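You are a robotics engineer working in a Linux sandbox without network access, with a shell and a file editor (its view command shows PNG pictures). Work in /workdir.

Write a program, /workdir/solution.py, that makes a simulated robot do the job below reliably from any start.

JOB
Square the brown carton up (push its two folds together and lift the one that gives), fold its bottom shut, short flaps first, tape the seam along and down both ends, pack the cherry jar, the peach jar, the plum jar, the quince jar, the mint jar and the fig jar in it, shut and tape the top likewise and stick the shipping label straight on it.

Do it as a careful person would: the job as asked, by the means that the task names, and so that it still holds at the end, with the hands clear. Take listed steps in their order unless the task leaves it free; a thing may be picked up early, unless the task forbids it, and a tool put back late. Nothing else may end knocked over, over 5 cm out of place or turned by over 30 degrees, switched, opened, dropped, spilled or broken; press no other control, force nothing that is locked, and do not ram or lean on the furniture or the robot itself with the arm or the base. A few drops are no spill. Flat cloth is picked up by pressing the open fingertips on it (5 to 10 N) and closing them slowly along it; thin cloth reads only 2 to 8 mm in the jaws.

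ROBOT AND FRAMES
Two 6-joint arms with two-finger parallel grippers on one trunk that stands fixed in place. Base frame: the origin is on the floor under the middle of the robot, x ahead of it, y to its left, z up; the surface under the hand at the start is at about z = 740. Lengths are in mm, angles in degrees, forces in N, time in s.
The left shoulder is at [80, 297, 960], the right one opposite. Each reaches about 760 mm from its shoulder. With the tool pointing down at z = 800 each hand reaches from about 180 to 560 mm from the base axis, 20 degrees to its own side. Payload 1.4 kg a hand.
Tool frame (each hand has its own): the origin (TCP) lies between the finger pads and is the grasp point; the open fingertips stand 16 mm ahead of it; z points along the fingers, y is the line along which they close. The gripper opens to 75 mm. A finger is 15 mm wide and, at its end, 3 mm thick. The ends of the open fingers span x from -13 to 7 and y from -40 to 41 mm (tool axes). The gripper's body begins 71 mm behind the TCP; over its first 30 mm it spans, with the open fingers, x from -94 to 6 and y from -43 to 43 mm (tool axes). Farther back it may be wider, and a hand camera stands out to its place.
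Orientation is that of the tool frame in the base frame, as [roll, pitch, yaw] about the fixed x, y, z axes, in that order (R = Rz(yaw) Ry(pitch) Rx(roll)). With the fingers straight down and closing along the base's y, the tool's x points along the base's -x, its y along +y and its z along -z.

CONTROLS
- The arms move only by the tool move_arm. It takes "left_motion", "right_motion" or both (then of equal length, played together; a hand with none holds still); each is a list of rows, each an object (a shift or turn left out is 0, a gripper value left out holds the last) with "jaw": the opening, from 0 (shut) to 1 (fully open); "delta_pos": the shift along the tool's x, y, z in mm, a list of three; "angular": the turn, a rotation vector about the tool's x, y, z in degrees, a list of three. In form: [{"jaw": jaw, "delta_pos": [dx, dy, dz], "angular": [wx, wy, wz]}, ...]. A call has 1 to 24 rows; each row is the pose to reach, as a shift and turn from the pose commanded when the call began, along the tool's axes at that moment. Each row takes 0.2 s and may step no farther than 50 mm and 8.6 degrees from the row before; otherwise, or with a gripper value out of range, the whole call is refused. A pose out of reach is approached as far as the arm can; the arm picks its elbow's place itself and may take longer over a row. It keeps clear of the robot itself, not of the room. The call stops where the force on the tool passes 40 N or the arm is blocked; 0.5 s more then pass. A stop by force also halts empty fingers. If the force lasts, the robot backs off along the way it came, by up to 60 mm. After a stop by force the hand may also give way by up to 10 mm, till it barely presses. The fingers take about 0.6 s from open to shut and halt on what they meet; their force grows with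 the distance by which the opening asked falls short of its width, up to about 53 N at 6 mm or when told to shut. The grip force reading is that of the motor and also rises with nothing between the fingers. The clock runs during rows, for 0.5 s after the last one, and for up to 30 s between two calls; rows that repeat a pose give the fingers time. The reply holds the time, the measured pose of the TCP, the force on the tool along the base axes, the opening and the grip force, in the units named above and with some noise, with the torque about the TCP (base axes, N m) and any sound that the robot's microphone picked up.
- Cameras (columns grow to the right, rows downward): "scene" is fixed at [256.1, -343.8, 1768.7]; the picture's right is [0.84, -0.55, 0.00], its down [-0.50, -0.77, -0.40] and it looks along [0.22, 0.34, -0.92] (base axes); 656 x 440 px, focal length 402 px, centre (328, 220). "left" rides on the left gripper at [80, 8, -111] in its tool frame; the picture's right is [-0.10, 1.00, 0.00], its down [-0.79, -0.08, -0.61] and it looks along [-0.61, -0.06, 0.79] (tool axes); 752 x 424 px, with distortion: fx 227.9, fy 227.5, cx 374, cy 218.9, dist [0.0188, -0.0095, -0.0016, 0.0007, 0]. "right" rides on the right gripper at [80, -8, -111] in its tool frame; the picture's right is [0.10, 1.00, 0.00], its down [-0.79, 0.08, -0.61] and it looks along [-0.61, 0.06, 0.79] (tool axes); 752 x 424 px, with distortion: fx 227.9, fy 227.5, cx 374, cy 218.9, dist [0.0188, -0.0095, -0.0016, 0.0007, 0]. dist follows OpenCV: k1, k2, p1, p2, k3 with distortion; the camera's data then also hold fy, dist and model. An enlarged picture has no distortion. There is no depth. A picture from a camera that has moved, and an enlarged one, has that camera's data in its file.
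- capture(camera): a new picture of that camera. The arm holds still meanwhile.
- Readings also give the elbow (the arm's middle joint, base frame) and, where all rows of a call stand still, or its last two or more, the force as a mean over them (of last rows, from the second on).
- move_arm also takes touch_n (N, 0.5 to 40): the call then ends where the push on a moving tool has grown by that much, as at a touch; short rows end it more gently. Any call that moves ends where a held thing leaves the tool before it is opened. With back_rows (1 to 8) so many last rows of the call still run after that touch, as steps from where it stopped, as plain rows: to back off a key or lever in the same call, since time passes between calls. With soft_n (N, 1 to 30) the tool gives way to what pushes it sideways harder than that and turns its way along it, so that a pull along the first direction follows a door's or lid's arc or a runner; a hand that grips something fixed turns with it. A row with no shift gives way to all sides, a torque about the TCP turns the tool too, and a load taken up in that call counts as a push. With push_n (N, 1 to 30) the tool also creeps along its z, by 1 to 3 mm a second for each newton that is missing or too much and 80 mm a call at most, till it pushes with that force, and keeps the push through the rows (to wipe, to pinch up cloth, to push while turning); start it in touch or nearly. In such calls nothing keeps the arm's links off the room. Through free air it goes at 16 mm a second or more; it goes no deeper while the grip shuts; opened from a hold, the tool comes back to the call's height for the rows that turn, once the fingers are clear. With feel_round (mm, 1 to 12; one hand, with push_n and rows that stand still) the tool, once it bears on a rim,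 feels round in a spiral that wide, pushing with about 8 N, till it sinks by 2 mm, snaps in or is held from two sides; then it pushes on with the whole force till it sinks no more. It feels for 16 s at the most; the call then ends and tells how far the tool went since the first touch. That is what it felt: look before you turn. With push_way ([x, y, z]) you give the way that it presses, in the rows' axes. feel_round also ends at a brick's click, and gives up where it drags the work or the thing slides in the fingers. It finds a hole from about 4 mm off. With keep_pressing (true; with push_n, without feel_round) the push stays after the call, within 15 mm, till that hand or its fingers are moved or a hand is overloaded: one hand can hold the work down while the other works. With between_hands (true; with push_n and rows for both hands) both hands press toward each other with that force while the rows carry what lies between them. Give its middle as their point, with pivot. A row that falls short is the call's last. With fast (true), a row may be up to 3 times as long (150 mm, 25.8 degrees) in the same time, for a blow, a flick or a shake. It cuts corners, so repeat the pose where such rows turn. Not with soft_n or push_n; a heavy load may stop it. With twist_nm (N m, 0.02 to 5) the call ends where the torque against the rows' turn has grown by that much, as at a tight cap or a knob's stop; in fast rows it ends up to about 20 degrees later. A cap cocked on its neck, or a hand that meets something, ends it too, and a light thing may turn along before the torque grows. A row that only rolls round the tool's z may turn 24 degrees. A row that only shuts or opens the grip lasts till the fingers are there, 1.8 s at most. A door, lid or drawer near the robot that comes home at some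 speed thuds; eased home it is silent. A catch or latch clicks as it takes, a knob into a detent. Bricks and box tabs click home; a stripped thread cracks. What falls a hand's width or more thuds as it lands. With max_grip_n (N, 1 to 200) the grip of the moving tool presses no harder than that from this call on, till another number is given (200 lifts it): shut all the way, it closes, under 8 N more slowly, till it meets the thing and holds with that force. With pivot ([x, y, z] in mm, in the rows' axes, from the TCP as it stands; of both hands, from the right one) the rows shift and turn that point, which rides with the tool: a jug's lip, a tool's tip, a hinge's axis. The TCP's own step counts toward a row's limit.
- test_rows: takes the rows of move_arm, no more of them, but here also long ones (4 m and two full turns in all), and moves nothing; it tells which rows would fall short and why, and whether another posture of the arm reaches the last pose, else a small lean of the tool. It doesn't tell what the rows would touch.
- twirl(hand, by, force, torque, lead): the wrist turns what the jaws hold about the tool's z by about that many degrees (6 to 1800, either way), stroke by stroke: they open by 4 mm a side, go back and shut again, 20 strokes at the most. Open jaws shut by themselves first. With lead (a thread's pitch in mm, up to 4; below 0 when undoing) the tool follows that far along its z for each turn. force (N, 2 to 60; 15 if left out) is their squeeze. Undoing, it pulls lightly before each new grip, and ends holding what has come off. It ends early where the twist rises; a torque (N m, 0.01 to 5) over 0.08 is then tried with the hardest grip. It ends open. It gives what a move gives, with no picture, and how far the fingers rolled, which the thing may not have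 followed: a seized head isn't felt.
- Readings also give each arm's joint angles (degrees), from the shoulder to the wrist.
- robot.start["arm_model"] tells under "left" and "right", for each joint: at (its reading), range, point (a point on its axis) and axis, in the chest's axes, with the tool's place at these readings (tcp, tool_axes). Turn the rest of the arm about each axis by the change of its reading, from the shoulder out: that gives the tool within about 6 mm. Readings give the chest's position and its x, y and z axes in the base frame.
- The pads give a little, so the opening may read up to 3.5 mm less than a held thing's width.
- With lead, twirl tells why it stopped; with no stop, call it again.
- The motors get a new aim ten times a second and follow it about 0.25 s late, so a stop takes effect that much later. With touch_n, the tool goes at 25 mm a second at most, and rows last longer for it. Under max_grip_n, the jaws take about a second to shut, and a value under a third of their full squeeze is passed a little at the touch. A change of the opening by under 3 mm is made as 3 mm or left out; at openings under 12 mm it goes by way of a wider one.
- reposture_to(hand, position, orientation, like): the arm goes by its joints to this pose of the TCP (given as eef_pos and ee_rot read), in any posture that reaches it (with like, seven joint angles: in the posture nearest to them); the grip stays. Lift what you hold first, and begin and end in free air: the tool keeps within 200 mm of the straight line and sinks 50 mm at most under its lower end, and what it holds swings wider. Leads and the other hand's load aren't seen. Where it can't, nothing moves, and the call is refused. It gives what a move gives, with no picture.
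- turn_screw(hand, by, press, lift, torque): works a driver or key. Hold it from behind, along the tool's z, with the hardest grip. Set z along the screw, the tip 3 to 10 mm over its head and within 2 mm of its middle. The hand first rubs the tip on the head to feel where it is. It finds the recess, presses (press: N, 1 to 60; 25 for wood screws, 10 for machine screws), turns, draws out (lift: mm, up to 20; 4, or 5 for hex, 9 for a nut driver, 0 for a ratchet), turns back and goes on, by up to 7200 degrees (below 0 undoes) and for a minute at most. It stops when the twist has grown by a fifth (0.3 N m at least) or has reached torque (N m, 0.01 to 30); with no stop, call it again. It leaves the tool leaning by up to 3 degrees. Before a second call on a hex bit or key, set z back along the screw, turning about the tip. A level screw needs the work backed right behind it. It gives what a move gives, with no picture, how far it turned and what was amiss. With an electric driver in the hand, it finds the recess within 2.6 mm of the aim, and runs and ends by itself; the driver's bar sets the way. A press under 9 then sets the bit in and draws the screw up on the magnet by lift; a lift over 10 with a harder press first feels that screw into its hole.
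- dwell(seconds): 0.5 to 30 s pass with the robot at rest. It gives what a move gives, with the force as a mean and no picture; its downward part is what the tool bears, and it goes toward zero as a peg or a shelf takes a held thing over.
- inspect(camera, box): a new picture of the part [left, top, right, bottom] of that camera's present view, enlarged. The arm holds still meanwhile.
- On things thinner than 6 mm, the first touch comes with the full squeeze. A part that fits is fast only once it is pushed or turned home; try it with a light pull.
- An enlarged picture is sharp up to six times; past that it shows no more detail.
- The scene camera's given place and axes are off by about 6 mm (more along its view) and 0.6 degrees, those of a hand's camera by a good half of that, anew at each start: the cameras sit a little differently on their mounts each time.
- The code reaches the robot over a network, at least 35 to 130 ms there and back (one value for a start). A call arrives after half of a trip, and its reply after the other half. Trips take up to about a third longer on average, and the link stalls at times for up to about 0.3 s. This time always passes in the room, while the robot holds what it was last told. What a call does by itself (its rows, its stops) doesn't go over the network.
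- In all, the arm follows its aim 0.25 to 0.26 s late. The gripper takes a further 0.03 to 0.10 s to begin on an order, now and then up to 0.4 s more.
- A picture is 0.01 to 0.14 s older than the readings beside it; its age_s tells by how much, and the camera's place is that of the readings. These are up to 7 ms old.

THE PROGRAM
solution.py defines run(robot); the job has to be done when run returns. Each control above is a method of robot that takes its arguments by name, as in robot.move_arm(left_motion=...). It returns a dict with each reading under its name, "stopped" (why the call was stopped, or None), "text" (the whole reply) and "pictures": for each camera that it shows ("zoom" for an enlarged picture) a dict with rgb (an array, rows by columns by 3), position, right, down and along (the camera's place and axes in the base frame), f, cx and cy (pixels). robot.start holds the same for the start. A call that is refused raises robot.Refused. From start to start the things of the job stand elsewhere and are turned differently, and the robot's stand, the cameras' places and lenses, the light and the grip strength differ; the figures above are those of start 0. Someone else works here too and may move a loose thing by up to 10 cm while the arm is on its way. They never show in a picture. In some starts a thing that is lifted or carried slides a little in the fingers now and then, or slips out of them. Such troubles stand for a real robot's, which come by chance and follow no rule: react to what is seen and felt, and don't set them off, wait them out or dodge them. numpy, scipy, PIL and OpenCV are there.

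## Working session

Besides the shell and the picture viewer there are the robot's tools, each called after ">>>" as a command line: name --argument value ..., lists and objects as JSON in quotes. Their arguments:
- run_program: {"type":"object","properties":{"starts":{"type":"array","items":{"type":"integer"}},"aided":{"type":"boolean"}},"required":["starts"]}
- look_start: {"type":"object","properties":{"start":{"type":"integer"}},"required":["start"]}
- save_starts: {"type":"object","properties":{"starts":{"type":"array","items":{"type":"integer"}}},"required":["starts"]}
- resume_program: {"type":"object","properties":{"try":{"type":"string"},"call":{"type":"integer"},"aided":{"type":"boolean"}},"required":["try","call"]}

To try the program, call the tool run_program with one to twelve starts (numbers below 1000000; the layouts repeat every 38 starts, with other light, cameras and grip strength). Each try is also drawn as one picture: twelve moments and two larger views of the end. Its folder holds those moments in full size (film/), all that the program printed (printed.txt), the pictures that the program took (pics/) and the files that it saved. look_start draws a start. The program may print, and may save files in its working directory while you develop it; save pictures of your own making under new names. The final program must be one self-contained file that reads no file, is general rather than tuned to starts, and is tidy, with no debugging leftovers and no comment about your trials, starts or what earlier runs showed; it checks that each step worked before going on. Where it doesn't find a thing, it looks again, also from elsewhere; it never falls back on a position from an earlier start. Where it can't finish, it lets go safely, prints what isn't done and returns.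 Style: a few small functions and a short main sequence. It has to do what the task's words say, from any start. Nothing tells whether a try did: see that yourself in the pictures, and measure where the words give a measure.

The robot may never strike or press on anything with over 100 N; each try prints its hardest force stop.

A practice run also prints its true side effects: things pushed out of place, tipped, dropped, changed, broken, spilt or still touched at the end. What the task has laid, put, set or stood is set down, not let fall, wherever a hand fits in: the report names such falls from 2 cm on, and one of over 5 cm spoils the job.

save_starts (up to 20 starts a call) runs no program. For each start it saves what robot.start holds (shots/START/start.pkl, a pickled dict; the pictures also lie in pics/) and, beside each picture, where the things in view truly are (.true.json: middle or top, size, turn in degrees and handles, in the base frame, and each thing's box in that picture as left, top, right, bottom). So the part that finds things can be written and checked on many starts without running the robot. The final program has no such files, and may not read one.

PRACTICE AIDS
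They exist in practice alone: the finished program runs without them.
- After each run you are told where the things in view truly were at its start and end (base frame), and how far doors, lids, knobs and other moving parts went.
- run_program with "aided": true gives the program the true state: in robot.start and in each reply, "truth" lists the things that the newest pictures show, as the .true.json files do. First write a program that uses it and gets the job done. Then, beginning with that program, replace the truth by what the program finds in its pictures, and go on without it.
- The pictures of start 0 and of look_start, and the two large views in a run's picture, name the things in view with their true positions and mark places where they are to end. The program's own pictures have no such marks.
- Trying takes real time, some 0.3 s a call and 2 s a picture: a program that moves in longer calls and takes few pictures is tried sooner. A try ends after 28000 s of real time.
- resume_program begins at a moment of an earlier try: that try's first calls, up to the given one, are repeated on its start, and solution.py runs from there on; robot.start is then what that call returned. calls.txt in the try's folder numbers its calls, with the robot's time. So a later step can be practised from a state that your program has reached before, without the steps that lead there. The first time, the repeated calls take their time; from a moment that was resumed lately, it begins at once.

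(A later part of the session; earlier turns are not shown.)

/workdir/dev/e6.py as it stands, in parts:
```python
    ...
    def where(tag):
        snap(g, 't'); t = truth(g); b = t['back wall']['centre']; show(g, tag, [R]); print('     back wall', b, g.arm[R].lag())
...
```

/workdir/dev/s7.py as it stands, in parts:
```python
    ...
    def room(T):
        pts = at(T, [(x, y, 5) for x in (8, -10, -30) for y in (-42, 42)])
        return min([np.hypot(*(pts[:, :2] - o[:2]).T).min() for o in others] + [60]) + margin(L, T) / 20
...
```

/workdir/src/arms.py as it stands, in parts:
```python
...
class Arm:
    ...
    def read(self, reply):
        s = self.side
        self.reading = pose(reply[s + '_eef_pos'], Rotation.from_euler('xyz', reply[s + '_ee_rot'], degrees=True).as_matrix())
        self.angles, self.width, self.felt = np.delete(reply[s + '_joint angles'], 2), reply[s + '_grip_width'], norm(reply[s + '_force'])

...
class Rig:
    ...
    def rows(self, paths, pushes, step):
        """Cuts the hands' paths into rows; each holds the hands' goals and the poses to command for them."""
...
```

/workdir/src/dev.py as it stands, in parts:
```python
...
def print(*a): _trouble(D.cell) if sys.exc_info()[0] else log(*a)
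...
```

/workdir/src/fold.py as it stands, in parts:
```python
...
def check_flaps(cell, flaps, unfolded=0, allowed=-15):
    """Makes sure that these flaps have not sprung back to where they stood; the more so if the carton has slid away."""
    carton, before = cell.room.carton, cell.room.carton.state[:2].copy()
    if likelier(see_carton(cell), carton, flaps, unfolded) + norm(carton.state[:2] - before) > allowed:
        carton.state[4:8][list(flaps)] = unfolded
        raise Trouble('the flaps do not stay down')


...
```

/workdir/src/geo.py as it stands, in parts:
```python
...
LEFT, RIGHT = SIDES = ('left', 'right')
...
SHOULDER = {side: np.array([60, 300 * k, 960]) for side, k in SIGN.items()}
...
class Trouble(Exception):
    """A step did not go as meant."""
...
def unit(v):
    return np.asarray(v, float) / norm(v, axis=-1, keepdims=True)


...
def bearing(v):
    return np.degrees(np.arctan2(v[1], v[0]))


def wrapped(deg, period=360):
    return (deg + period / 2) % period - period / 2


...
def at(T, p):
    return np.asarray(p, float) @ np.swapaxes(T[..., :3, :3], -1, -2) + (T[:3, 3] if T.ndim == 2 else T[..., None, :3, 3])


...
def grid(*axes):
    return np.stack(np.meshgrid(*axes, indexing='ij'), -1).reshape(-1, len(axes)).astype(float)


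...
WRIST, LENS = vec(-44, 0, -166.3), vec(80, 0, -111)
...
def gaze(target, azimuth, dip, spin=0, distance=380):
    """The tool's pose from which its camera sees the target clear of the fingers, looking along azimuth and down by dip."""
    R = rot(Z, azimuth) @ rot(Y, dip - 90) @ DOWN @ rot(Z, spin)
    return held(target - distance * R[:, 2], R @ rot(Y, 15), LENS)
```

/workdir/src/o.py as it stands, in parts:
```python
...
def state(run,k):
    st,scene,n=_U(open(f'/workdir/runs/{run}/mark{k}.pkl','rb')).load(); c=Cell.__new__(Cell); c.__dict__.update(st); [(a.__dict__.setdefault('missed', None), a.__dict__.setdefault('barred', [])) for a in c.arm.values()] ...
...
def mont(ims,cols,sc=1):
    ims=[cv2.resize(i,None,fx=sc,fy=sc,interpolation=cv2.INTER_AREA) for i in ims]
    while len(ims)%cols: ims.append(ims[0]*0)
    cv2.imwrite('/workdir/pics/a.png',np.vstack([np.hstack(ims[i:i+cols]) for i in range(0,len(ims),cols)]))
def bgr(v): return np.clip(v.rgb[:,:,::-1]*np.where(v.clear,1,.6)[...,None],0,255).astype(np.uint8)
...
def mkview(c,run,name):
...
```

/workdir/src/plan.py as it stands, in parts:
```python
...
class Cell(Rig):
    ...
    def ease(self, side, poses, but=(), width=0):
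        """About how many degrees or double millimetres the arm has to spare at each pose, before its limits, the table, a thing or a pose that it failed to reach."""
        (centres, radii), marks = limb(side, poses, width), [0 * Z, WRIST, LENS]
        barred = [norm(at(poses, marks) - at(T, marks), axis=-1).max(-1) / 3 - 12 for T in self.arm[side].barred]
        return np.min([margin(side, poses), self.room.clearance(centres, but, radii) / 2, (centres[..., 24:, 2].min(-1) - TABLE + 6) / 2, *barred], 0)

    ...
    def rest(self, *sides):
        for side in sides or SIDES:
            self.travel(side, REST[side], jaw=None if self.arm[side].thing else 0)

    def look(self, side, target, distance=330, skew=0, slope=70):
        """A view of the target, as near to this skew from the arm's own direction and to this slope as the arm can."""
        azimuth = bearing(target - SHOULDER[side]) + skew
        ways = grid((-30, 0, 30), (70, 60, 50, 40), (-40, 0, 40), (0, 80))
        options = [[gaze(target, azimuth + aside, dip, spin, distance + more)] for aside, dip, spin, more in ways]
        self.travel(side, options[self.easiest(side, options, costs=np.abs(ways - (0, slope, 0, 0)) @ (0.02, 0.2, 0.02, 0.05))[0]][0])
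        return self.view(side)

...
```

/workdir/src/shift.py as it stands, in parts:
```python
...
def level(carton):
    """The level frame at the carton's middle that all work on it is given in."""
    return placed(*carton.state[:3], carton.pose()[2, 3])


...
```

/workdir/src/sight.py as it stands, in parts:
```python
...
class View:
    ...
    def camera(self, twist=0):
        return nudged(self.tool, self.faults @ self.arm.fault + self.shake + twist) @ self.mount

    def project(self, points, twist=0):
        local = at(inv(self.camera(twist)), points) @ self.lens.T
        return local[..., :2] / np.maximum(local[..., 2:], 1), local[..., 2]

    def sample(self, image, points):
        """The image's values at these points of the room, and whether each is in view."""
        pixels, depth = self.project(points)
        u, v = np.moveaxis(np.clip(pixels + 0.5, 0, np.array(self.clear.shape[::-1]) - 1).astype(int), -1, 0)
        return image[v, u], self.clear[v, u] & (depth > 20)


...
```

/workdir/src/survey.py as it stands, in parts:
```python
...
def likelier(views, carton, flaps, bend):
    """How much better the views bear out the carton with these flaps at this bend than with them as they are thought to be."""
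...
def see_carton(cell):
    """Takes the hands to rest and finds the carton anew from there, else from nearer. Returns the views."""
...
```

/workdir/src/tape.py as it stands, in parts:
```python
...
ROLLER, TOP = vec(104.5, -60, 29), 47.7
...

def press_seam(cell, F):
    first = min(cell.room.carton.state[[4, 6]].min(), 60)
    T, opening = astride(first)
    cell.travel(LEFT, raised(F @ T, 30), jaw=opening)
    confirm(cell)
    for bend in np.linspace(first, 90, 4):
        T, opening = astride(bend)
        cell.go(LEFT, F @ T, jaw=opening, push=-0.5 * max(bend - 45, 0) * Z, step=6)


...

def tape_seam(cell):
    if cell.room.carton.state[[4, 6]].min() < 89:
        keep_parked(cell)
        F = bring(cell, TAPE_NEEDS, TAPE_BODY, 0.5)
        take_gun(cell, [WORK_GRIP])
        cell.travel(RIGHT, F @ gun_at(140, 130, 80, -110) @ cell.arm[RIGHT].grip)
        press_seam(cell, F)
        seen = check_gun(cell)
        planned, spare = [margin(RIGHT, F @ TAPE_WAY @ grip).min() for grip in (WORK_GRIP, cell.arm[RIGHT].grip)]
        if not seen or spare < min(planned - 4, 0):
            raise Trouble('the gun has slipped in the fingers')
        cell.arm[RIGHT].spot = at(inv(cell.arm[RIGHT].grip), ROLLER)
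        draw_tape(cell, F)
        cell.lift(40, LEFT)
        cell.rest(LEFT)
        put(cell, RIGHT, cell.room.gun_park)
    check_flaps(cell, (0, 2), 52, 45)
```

```bash
cd /workdir; cat > src/chk.py <<'E'
"""chk.py RUN s1 s2 ...: rest views after each taping and at the end"""
import sys,glob,cv2,numpy as np,json
run=sys.argv[1]; rows=[]
def crop(f):
    im=cv2.imread(f); b,g,r=cv2.GaussianBlur(im,(0,0),2).astype(float).transpose(2,0,1); t=r+g+b+20
    m=((r-b)/t>.05)&((r-g)/t<.2); teal=((b-r)/t>.04)&((g-r)/t>.04)
    hull=np.zeros(m.shape,np.uint8); n,l,st,c=cv2.connectedComponentsWithStats(cv2.morphologyEx(np.uint8(teal),cv2.MORPH_OPEN,np.ones((7,7))))
    cv2.fillConvexPoly(hull,cv2.convexHull(np.argwhere(l==1+st[1:,4].argmax())[:,::-1].astype(np.int32)),1)
    n,l,st,c=cv2.connectedComponentsWithStats(cv2.morphologyEx(np.uint8(m&(hull>0)),cv2.MORPH_OPEN,np.ones((9,9))))
    u,v=c[1+(st[1:,4]/(1+(np.linalg.norm(c[1:]-(374,150),axis=1)/120)**4)).argmax()] if n>1 else (374,150)
    o=cv2.getRectSubPix(im,(170,150),(u,v)); o=np.clip(o*(115/max(o.mean(),1)),0,255).astype(np.uint8)
    o=cv2.resize(o,None,fx=1.8,fy=1.8,interpolation=cv2.INTER_CUBIC); cv2.putText(o,f.split('start')[1].replace('/pics/',' ')[:-4],(3,14),0,.5,(0,255,255),1); return o
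for s in sys.argv[2:]:
    fs=sorted(glob.glob(f'/workdir/runs/{run}_start{s}/pics/*t.png'),key=lambda f:int(f.split('/')[-1].split('_')[0])); n=[int(f.split('/')[-1].split('_')[0]) for f in fs]
    ks=[k for k in range(1,len(fs)-2) if n[k]-n[k-1]>=25 and n[k]>230 and 'right' in fs[k] and 'right' in fs[k-1] and 'left' in fs[k+1]]
    last=max(k for k in range(len(fs)) if 'left' in fs[k]); print(s,[n[k] for k in ks])
    ks=(ks+ks)[:2] if len(ks)<2 else [ks[0],ks[-1]]
    rows.append(np.hstack([crop(fs[k+j]) for k in ks for j in (1,2)]+[crop(fs[last]),crop(fs[last+1])]))
cv2.imwrite('/workdir/pics/a.png',np.vstack(rows))
E
python3 src/chk.py 119 51 52 53 54 55
```

```text
51 [393, 757]
52 [381, 729]
53 [395, 738]
54 [394, 769]
55 [366, 707]
```

View /workdir/pics/a.png

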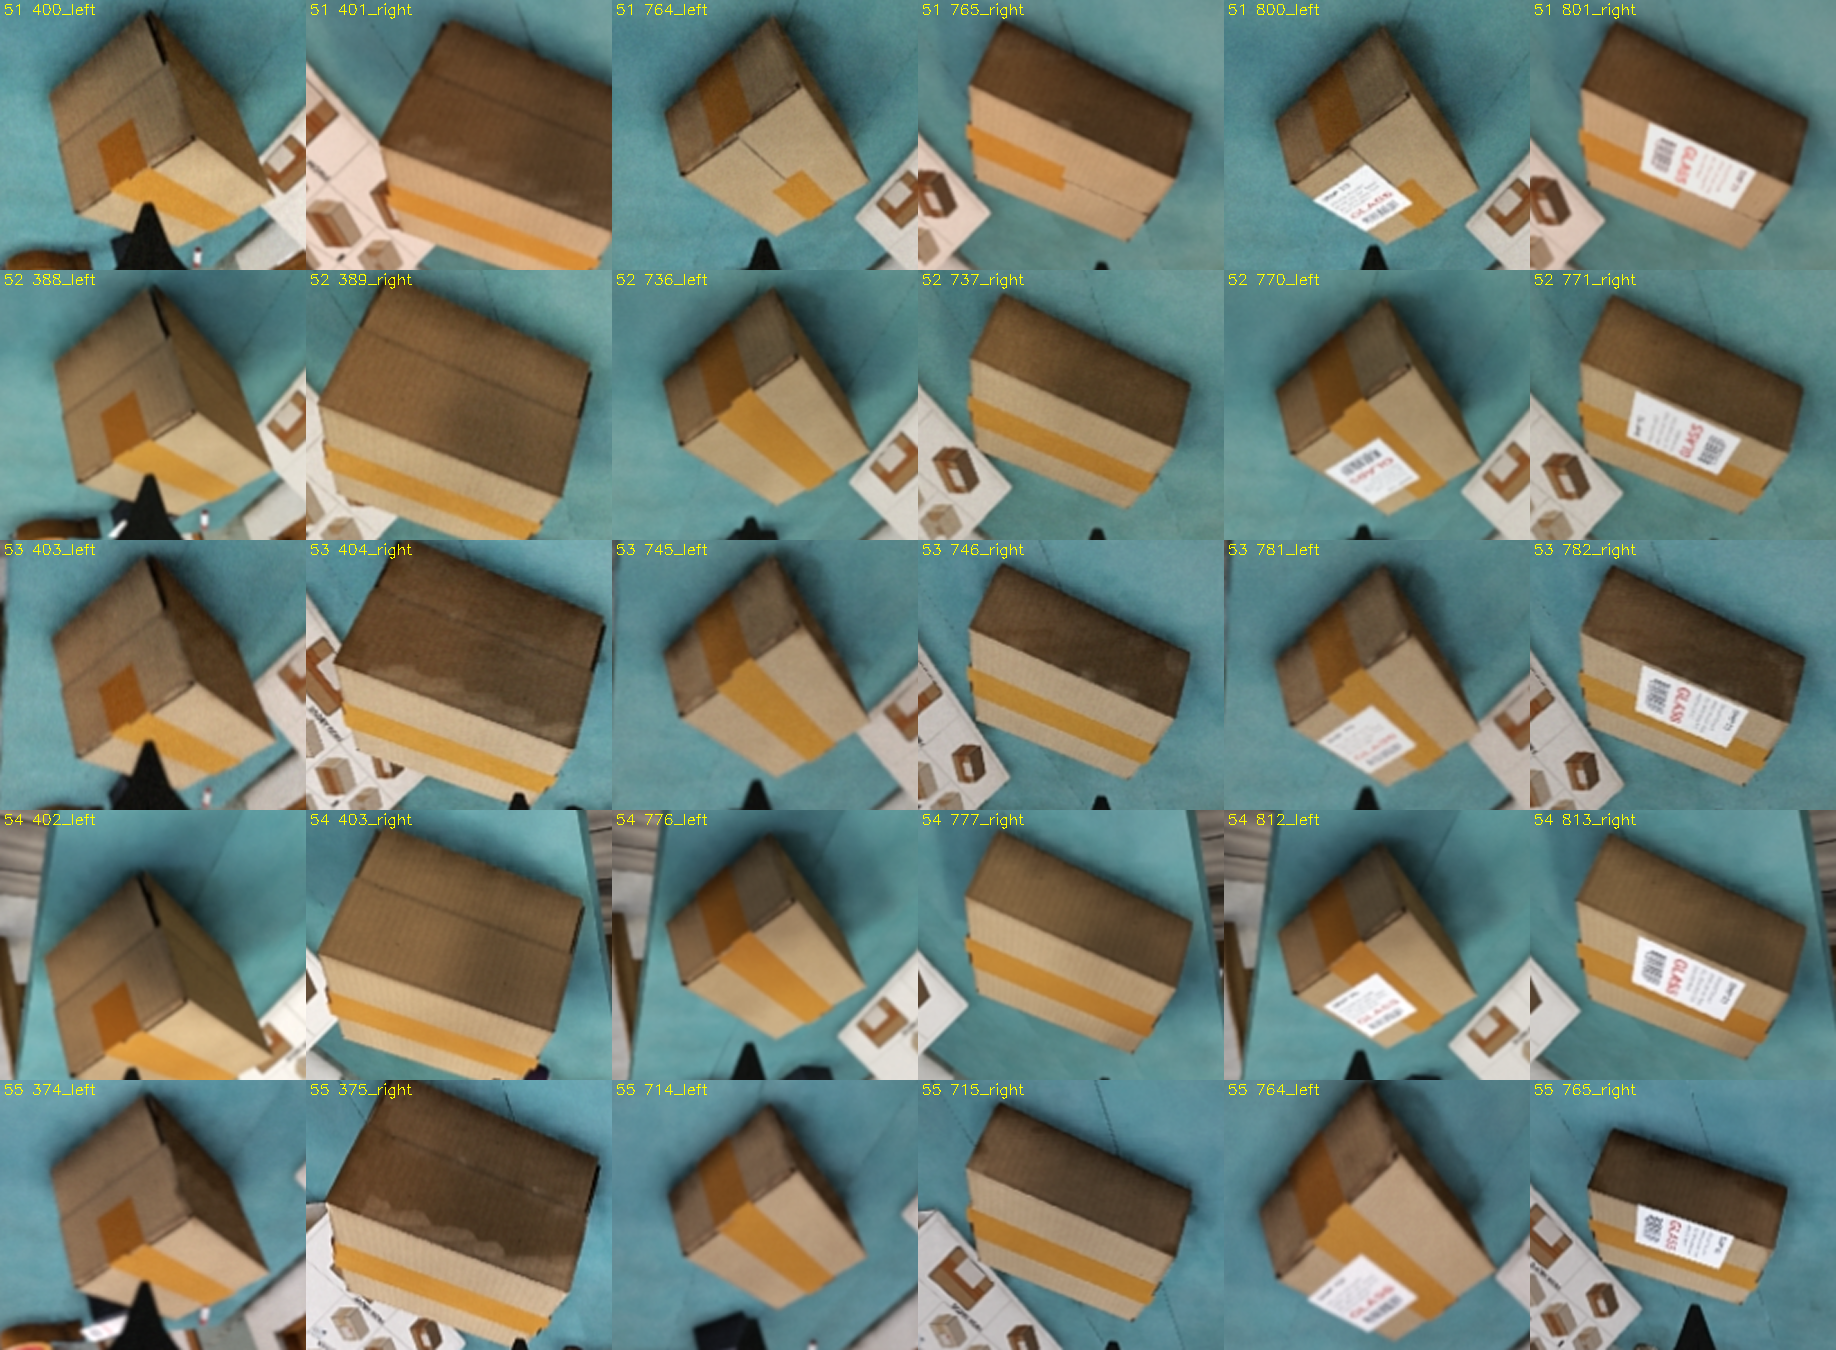

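```bash
cd /workdir; python3 src/chk.py 119 56 57 58 59 60
```

```text
56 [351, 696]
57 [374, 696]
58 [396, 743]
59 [354, 715]
60 [386, 723]
```

View /workdir/pics/a.png

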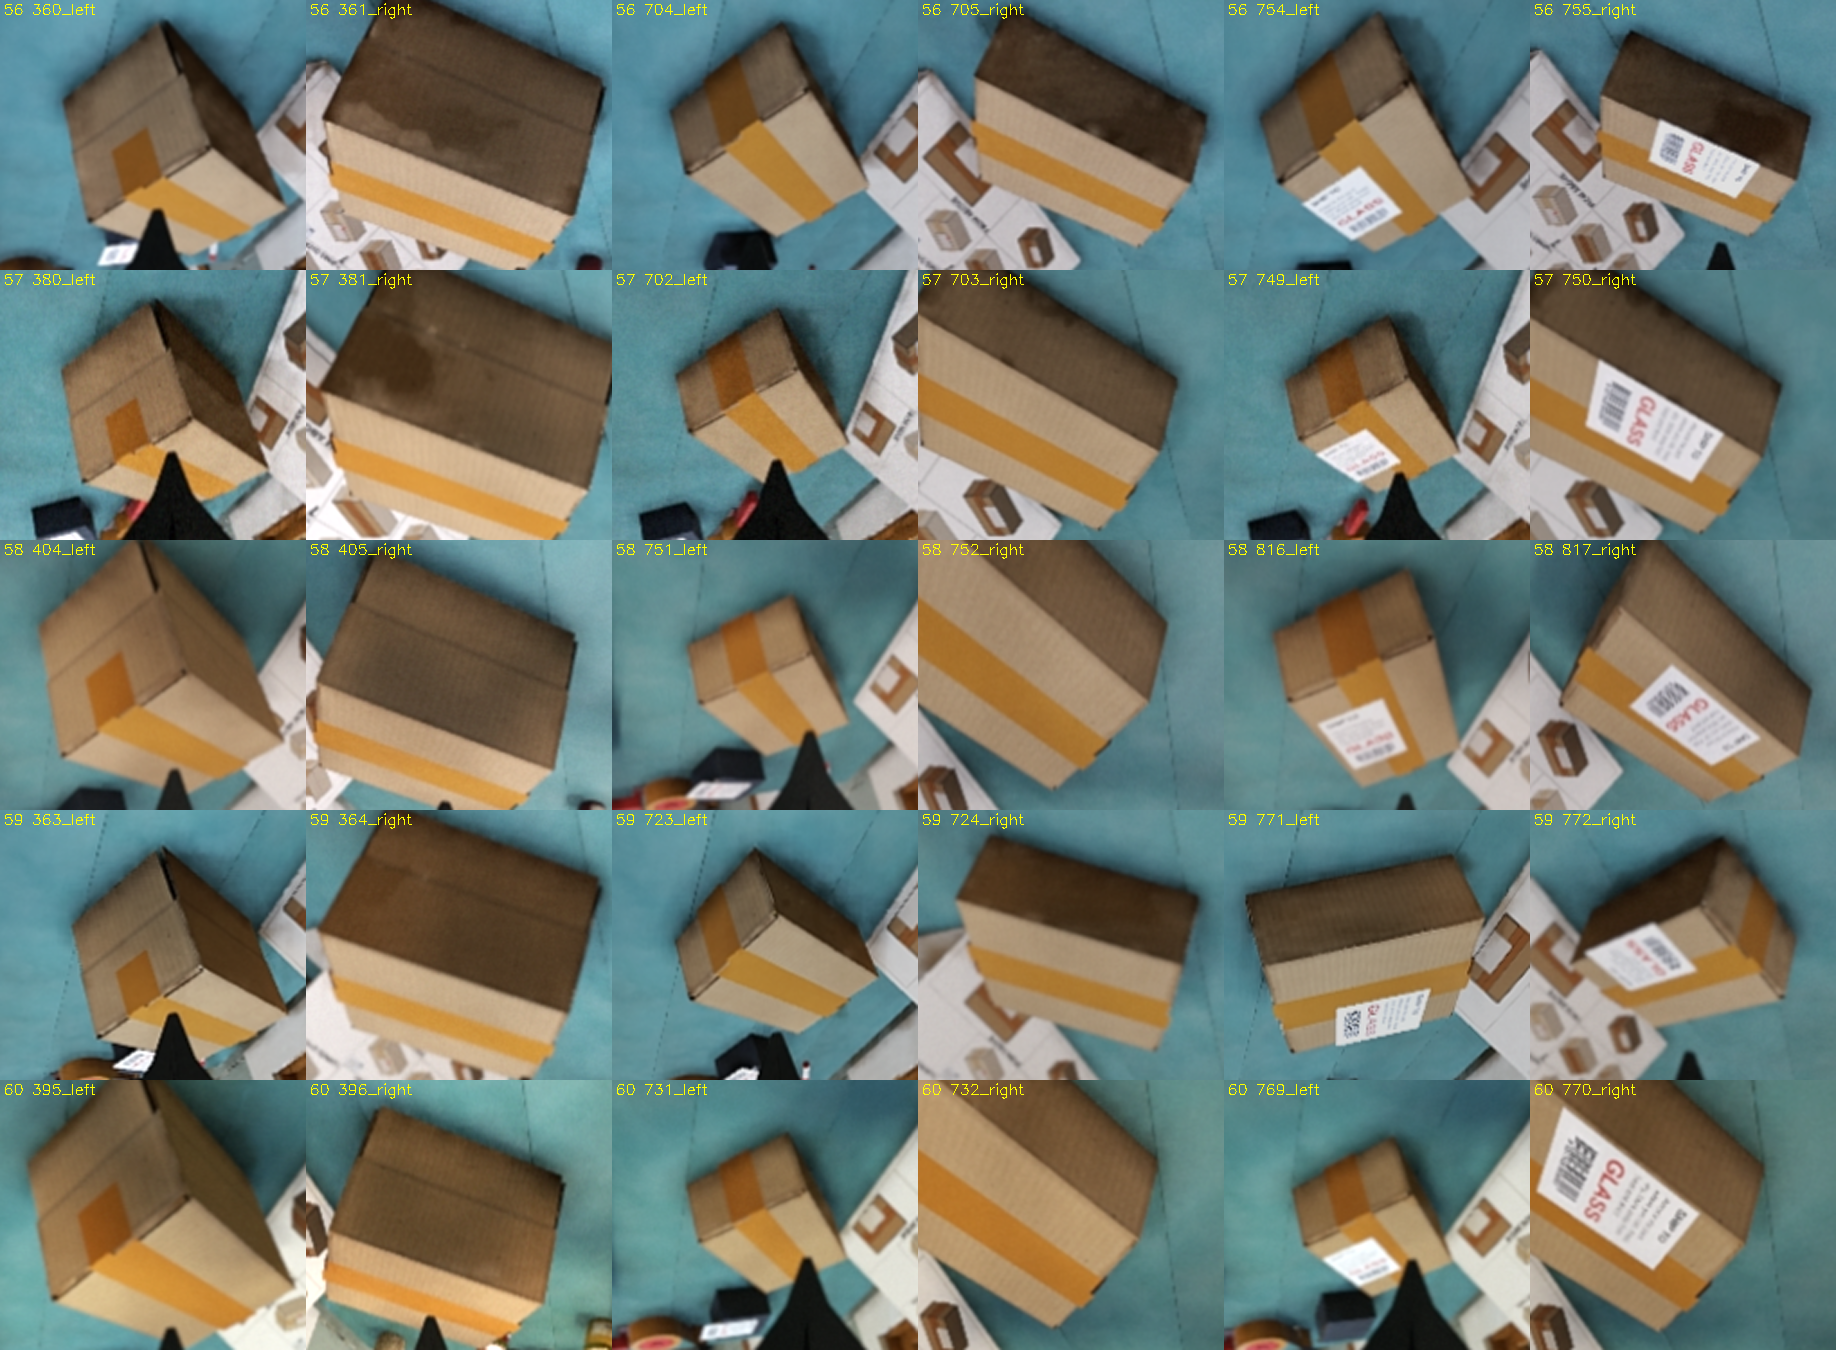

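```bash
cd /workdir; grep -h "^ tape " runs/1[01]*/log.txt runs/09*/log.txt | grep -oE "\[-(8|9|10)[0-9] -?[0-9]+ -?[0-9]+\]P-?[0-9]+r[0-9]+" | sed -E 's/.* (-?[0-9]+)\]P(-?[0-9]+)r([0-9]+)/r\3/' | sort | uniq -c; grep -H "^ tape " runs/1[01]*/log.txt runs/09*/log.txt | grep -E "\[-(8|9|10)[0-9] -?[0-9]+ -?[0-9]+\]P-?[0-9]+r[0-3]" | cut -c1-160; echo; grep -h "^ tape " runs/1[01]*/log.txt | grep -oE "\[-(8|9|10)[0-9] -?[0-9]+ -?[0-9]+\]P-?[0-9]+" | sed -E 's/.*P//' | sort -n | uniq -c | tr '\n' ';'; echo; sed -n '636,700p' runs/119_start51/calls.txt | tr '\n' ';'
```

```text
     82 r4

      2 3;     11 4;     19 5;     19 6;      9 7;      1 8;
636 1313.4 s move_arm;637 1313.5 s capture;638 1315.6 s move_arm;639 1317.3 s move_arm;640 1318.3 s move_arm;641 1322.1 s move_arm;642 1322.9 s reposture_to;643 1323.6 s reposture_to;644 1324.8 s move_arm;645 1326.2 s move_arm;646 1327.6 s move_arm;647 1328.8 s move_arm;648 1330.4 s move_arm;649 1331.5 s move_arm;650 1331.6 s capture;651 1337.2 s move_arm;652 1342.2 s move_arm;653 1342.2 s capture;654 1342.3 s capture;655 1348.7 s move_arm;656 1353.6 s move_arm;657 1353.7 s capture;658 1355.8 s move_arm;659 1357.5 s move_arm;660 1358.5 s move_arm;661 1366.0 s move_arm;662 1371.3 s move_arm;663 1372.9 s move_arm;664 1375.8 s move_arm;665 1375.8 s capture;666 1375.9 s capture;667 1377.7 s move_arm;668 1378.7 s move_arm;669 1380.2 s move_arm;670 1381.1 s move_arm;671 1381.2 s capture;672 1383.7 s move_arm;673 1384.9 s move_arm;674 1386.1 s move_arm;675 1387.0 s move_arm;676 1389.2 s move_arm;677 1390.4 s move_arm;678 1394.0 s move_arm;679 1395.0 s move_arm;680 1396.0 s move_arm;681 1396.9 s move_arm;682 1398.5 s move_arm;683 1400.0 s move_arm;684 1401.4 s move_arm;685 1407.1 s move_arm;686 1411.5 s move_arm;687 1412.7 s move_arm;688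 1413.9 s move_arm;689 1414.8 s move_arm;690 1416.8 s move_arm;691 1418.1 s move_arm;692 1423.6 s move_arm;693 1425.0 s move_arm;694 1426.0 s move_arm;695 1427.1 s move_arm;696 1429.8 s move_arm;697 1438.5 s move_arm;698 1443.9 s move_arm;699 1445.2 s move_arm;700 1445.3 s capture;
```

```bash
cd /workdir; python3 - <<'E'
import cv2, numpy as np
b='/workdir/runs/119_start51/pics/'
ims=[cv2.resize(cv2.imread(b+n+'.png'),(600,338)) for n in ('362_right','393_right','705_right','712_right','727_right','757_right')]
cv2.imwrite('/workdir/pics/a.png',np.vstack([np.hstack(ims[i:i+3]) for i in (0,3)]))
E
```

```text
(no output)
```

View /workdir/pics/a.png

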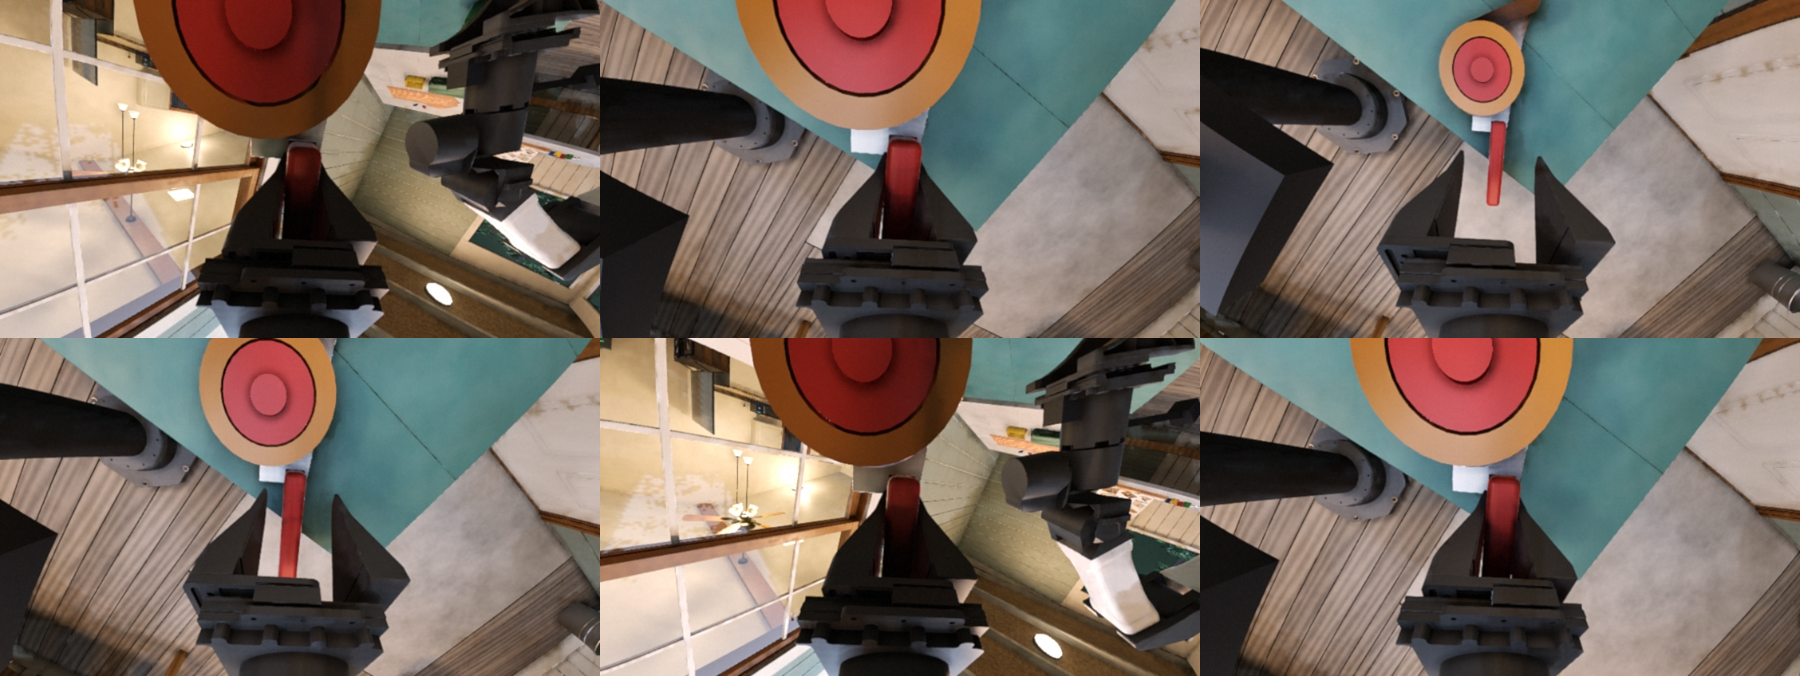

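```bash
cd /workdir/src; ./e <<'E'
sub('tape.py','''def tape_seam(cell):
''','''def tape_shown(views, F):
    """For each spot of the strip, how much more orange than the card beside it the views show it; NaN if none shows it."""
    points, borne, shown = at(F, STRIP[:, None] + np.outer((0, -56, 56), Y)), 0, 0
    for view in views:
        rgb, seen = view.sample(view.rgb, points)
        orange = (rgb[..., 0] - rgb[..., 2]) / (rgb.sum(-1) + 20)
        weight = seen.all(1) * np.maximum((unit(view.camera()[:3, 3] - points[:, 0]) * (STRIP_FACES @ F[:3, :3].T)).sum(1) - 0.25, 0)
        borne, shown = borne + weight * (orange[:, 0] - orange[:, 1:].max(1)), shown + weight
    return borne / np.where(shown > 0, shown, np.nan)


def check_tape(cell, views):
    """Makes sure, with a further look at the far end, that tape covers the seam and runs down both ends."""
    carton, F = cell.room.carton, level(cell.room.carton)
    far_end = at(F, STRIP[1])
    views.append(cell.look(RIGHT, far_end, 280, wrapped(carton.state[2] + 130 - bearing(far_end - SHOULDER[RIGHT])), 40))
    cell.rest(RIGHT)
    if (tape_shown(views, F) < 0.05).any():
        carton.state[[4, 6]] = 88
        raise Trouble('the tape has a gap')


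def tape_seam(cell):
''')
sub('tape.py','''    check_flaps(cell, (0, 2), 52, 45)''','''    check_tape(cell, check_flaps(cell, (0, 2), 52, 45))''')
sub('tape.py','''

def press_seam(cell, F):''','''# Spots that the tape has to cover, from the far end to the near one, and the way that the card faces at each.
STRIP = np.array([(113.5, 0, z) for z in (8, 20, 32)] + [(x, 0, TOP) for x in range(96, -97, -16)] + [(-113.5, 0, z) for z in (32, 20, 8)])
STRIP_FACES = np.repeat([X, Z, -X], (3, 13, 3), 0)


def press_seam(cell, F):''')
sub('fold.py','''the more so if the carton has slid away."""
    carton, before = cell.room.carton, cell.room.carton.state[:2].copy()
    if likelier(see_carton(cell), carton, flaps, unfolded) + norm(carton.state[:2] - before) > allowed:
        carton.state[4:8][list(flaps)] = unfolded
        raise Trouble('the flaps do not stay down')
''','''the more so if the carton has slid away. Returns the views."""
    carton, before = cell.room.carton, cell.room.carton.state[:2].copy()
    views = see_carton(cell)
    if likelier(views, carton, flaps, unfolded) + norm(carton.state[:2] - before) > allowed:
        carton.state[4:8][list(flaps)] = unfolded
        raise Trouble('the flaps do not stay down')
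    return views
''')
E
cat > /tmp/t2.py <<'E'
from o import *
np.set_printoptions(precision=0)
def pairs(run):
    fs=sorted(glob.glob(f'/workdir/runs/{run}/pics/*t.png'),key=lambda f:int(f.split('/')[-1].split('_')[0])); nm=[f.split('/')[-1][:-4] for f in fs]; n=[int(a.split('_')[0]) for a in nm]
    return [nm[k+1:k+3] for k in range(1,len(fs)-2) if n[k]-n[k-1]>=25 and n[k]>230 and 'right' in nm[k] and 'right' in nm[k-1] and 'left' in nm[k+1]]
class Fake(Cell):
    def travel(s,side,T,jaw=None): s.T=T
    def view(s,side): return None
for d in sorted(glob.glob('/workdir/runs/1[01][289]_start*/mark12.pkl')):
    run=d.split('/')[3]; ps=pairs(run)
    if len(ps)!=2: print(run,ps); continue
    for k,p in zip((7,12),ps):
        c=state(run,k); F=level(c.room.carton); vs=[mkview(c,run,n) for n in p]; s=tape_shown(vs,F)*100
        c.__class__=Fake; far=at(F,STRIP[1]); c.look(RIGHT,far,280,wrapped(c.room.carton.state[2]+130-bearing(far-SHOULDER[RIGHT])),40)
        print(run,k,'seam %.0f..%.0f nan %d'%(np.nanmin(s[3:16]),np.nanmax(s[3:16]),np.isnan(s[3:16]).sum()),'near',s[16:],'far facing %.2f ease %.0f'%(unit(at(c.T,LENS)-far)@F[:3,0],c.ease(RIGHT,c.T)))
E
python3 -c "exec(open('/tmp/t2.py').read())" 2>&1 | cut -c1-110
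```

```text
108_start15 7 seam 21..24 nan 1 near [23. 25. 24.] far facing 0.13 ease 28
108_start15 12 seam 22..24 nan 0 near [22. 21. 21.] far facing 0.13 ease 38
108_start19 7 seam 19..21 nan 1 near [24. 24. 23.] far facing 0.13 ease 33
108_start19 12 seam 20..22 nan 0 near [21. 23. 22.] far facing 0.13 ease 42
108_start20 7 seam 21..23 nan 1 near [24. 24. 24.] far facing 0.13 ease 19
108_start20 12 seam 23..24 nan 0 near [21. 21. 21.] far facing 0.49 ease 15
108_start22 7 seam 15..21 nan 2 near [25. 24. 24.] far facing 0.13 ease 16
108_start22 12 seam 20..23 nan 3 near [22. 21. 22.] far facing 0.13 ease 43
108_start27 7 seam 21..23 nan 3 near [28. 26. 27.] far facing 0.13 ease 35
108_start27 12 seam 22..24 nan 0 near [21. 21. 20.] far facing 0.13 ease 38
108_start36 7 seam 21..23 nan 2 near [24. 26. 26.] far facing 0.13 ease 36
108_start36 12 seam 22..24 nan 0 near [18. 18. 18.] far facing 0.13 ease 40
108_start7 7 seam 19..22 nan 0 near [24. 23. 24.] far facing 0.13 ease 37
108_start7 12 seam 22..23 nan 0 near [24. 25. 24.] far facing 0.13 ease 40
109_start0 7 seam 19..22 nan 1 near [25. 24. 24.] far facing 0.13 ease 36
109_start0 12 seam 21..24 nan 0 near [20. 20. 21.] far facing 0.13 ease 32
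109_start1 7 seam 22..25 nan 1 near [27. 28. 27.] far facing 0.13 ease 38
109_start1 12 seam 23..26 nan 0 near [24. 23. 23.] far facing 0.13 ease 33
109_start25 7 seam 21..23 nan 0 near [24. 25. 25.] far facing 0.13 ease 28
109_start25 12 seam 22..23 nan 0 near [22. 19. 18.] far facing 0.13 ease 38
109_start28 7 seam 19..22 nan 2 near [24. 24. 24.] far facing 0.13 ease 35
109_start28 12 seam 20..23 nan 0 near [22. 22. 21.] far facing 0.13 ease 33
109_start29 7 seam 20..23 nan 1 near [25. 25. 26.] far facing 0.13 ease 37
109_start29 12 seam 21..22 nan 0 near [19. 19. 19.] far facing 0.13 ease 33
109_start30 7 seam 21..22 nan 2 near [26. 25. 25.] far facing 0.13 ease 36
109_start30 12 seam 22..23 nan 0 near [21. 21. 21.] far facing 0.13 ease 34
109_start33 7 seam 17..21 nan 2 near [25. 26. 25.] far facing 0.13 ease 37
109_start33 12 seam 21..22 nan 0 near [20. 21. 19.] far facing 0.13 ease 38
109_start34 7 seam 18..21 nan 0 near [3. 2. 1.] far facing 0.13 ease 37
109_start34 12 seam 20..22 nan 0 near [19. 19. 18.] far facing 0.13 ease 34
109_start37 7 seam 20..22 nan 2 near [24. 24. 23.] far facing 0.13 ease 34
109_start37 12 seam 21..22 nan 0 near [19. 19. 18.] far facing 0.13 ease 31
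112_start40 7 seam 20..21 nan 1 near [25. 26. 25.] far facing 0.13 ease 27
112_start40 12 seam 21..23 nan 0 near [20. 21. 20.] far facing 0.13 ease 33
112_start41 7 seam 19..22 nan 1 near [25. 24. 24.] far facing 0.13 ease 35
112_start41 12 seam 21..23 nan 0 near [20. 21. 21.] far facing 0.13 ease 32
112_start42 7 seam 20..22 nan 2 near [24. 25. 26.] far facing 0.13 ease 20
112_start42 12 seam 22..24 nan 0 near [20. 20. 19.] far facing 0.13 ease 37
112_start43 7 seam 21..23 nan 1 near [26. 26. 23.] far facing 0.13 ease 25
112_start43 12 seam 22..24 nan 0 near [21. 20. 23.] far facing 0.13 ease 35
112_start44 7 seam 20..22 nan 0 near [25. 26. 25.] far facing 0.13 ease 25
112_start44 12 seam 21..23 nan 0 near [22. 21. 21.] far facing 0.13 ease 29
112_start46 7 seam 18..22 nan 0 near [23. 22. 22.] far facing 0.13 ease 29
112_start46 12 seam 21..22 nan 0 near [20. 19. 19.] far facing 0.13 ease 31
112_start47 7 seam 16..19 nan 0 near [25. 23. 24.] far facing 0.13 ease 25
112_start47 12 seam 19..21 nan 0 near [20. 18. 19.] far facing 0.13 ease 35
112_start48 7 seam 19..23 nan 2 near [23. 25. 15.] far facing 0.13 ease 37
112_start48 12 seam 20..22 nan 0 near [22. 19. 21.] far facing 0.13 ease 31
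112_start49 7 seam 21..24 nan 0 near [26. 25. 25.] far facing 0.13 ease 35
112_start49 12 seam 22..23 nan 0 near [21. 20. 20.] far facing 0.13 ease 31
112_start50 7 seam 20..22 nan 1 near [24. 23. 24.] far facing 0.13 ease 34
112_start50 12 seam 22..23 nan 0 near [22. 21. 21.] far facing 0.13 ease 23
118_start50 []
```

```bash
cd /workdir/src; cat > /tmp/t3.py <<'E'
from o import *
np.set_printoptions(precision=0)
ways=grid((120,135,150),(30,45),(-90,-45,0,45,90,135,180),(200,280)); E=[]
for d in sorted(glob.glob('/workdir/runs/1[01][289]_start*/mark12.pkl')):
    run=d.split('/')[3]
    if run.startswith('118'): continue
    for k in (7,12):
        c=state(run,k); F=level(c.room.carton); far=at(F,STRIP[1])
        E.append(c.ease(RIGHT,np.array([gaze(far,c.room.carton.state[2]+a,dip,sp,di) for a,dip,sp,di in ways])))
E=np.array(E)
for j in np.argsort(-np.percentile(E,10,axis=0))[:14]: print(ways[j],np.percentile(E[:,j],(0,10,50)))
print(np.sort(E.max(1))[:10])
c=state('109_start34',7); run='109_start34'
fs=sorted(glob.glob(f'/workdir/runs/{run}/pics/*t.png'),key=lambda f:int(f.split('/')[-1].split('_')[0])); nm=[f.split('/')[-1][:-4] for f in fs]; n=[int(a.split('_')[0]) for a in nm]
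p=[nm[k+1:k+3] for k in range(1,len(fs)-2) if n[k]-n[k-1]>=25 and n[k]>230 and 'right' in nm[k] and 'right' in nm[k-1] and 'left' in nm[k+1]][0]
ims=[]
for q in p:
    v=mkview(c,run,q); im=bgr(v)
    for u in v.project(at(level(c.room.carton),(STRIP[:,None]+np.outer((0,-56,56),Y)).reshape(-1,3)))[0]: cv2.circle(im,tuple(u.round().astype(int).tolist()),0,(0,255,0),-1)
    ims.append(im[20:240,260:500])
mont(ims,2,2.5)
E
python3 -c "exec(open('/tmp/t3.py').read())"; grep -A12 "^== 6" /workdir/runs/109_start34/log.txt | cut -c1-170
```

```text
[120.  45. -45. 200.] [ 6. 12. 15.]
[120.  30. -45. 200.] [ 4. 11. 11.]
[120.  45. 180. 200.] [-11.   5.  14.]
[120.  45. -45. 280.] [-2.  4. 12.]
[120.  30. -45. 280.] [-9. -2.  8.]
[120.  30.   0. 200.] [-21.  -3.  18.]
[120.  45. 180. 280.] [-25.  -8.   9.]
[135.  45. -45. 200.] [-15.  -9.  -1.]
[120.  30.   0. 280.] [-33. -14.  13.]
[135.  30. -45. 200.] [-22. -15.  -5.]
[135.  45. -45. 280.] [-24. -18. -10.]
[120.  30. 180. 200.] [-32. -18.  -3.]
[120.  45.   0. 200.] [-31. -19.   3.]
[120.  30. 180. 280.] [-35. -25. -13.]
[ 6. 11. 11. 12. 13. 14. 14. 14. 14. 14.]
== 6 tape_seam call 333 t 611
 at [428 5 -33] ease 6
 gun in hand [9.3 -1.6 1.5 -5.4] 0.72 rest pitch 7.2 [-137 -29 42]
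 [377] heard: snap
 tape [122 -3 30]P6r1 [-101 -5 54]P7r4 [-119 3 2]P6r0 [-50 -27 57]P1r1
 put tape gun r [377 -574 41] -> [380 -570 40] w 21.8
 gun in hand [-0.5 -0.4 0.8 0.5] 0.72 rest pitch 4.7 [-132 -25 33]
 likelier (0, 2) 52 -67
 [394] s6 est [440 3 -28 88 90 90 90 90] sup [0.76, 0.95, 0.81] true [438 9 861] az -28 up -1.00 bbf:90 bw:92 fbf:90 lbf:91 rbf:90 rtf:0 rw:88
== 7 turn_over call 394 t 736
 shift hug lr [440 3 -28] to [445 0 -8] ease 19
 at [443 -3 -6] ease 20
 shift hug lr [443 -3 -6] to [400 30 0] ease 9
```

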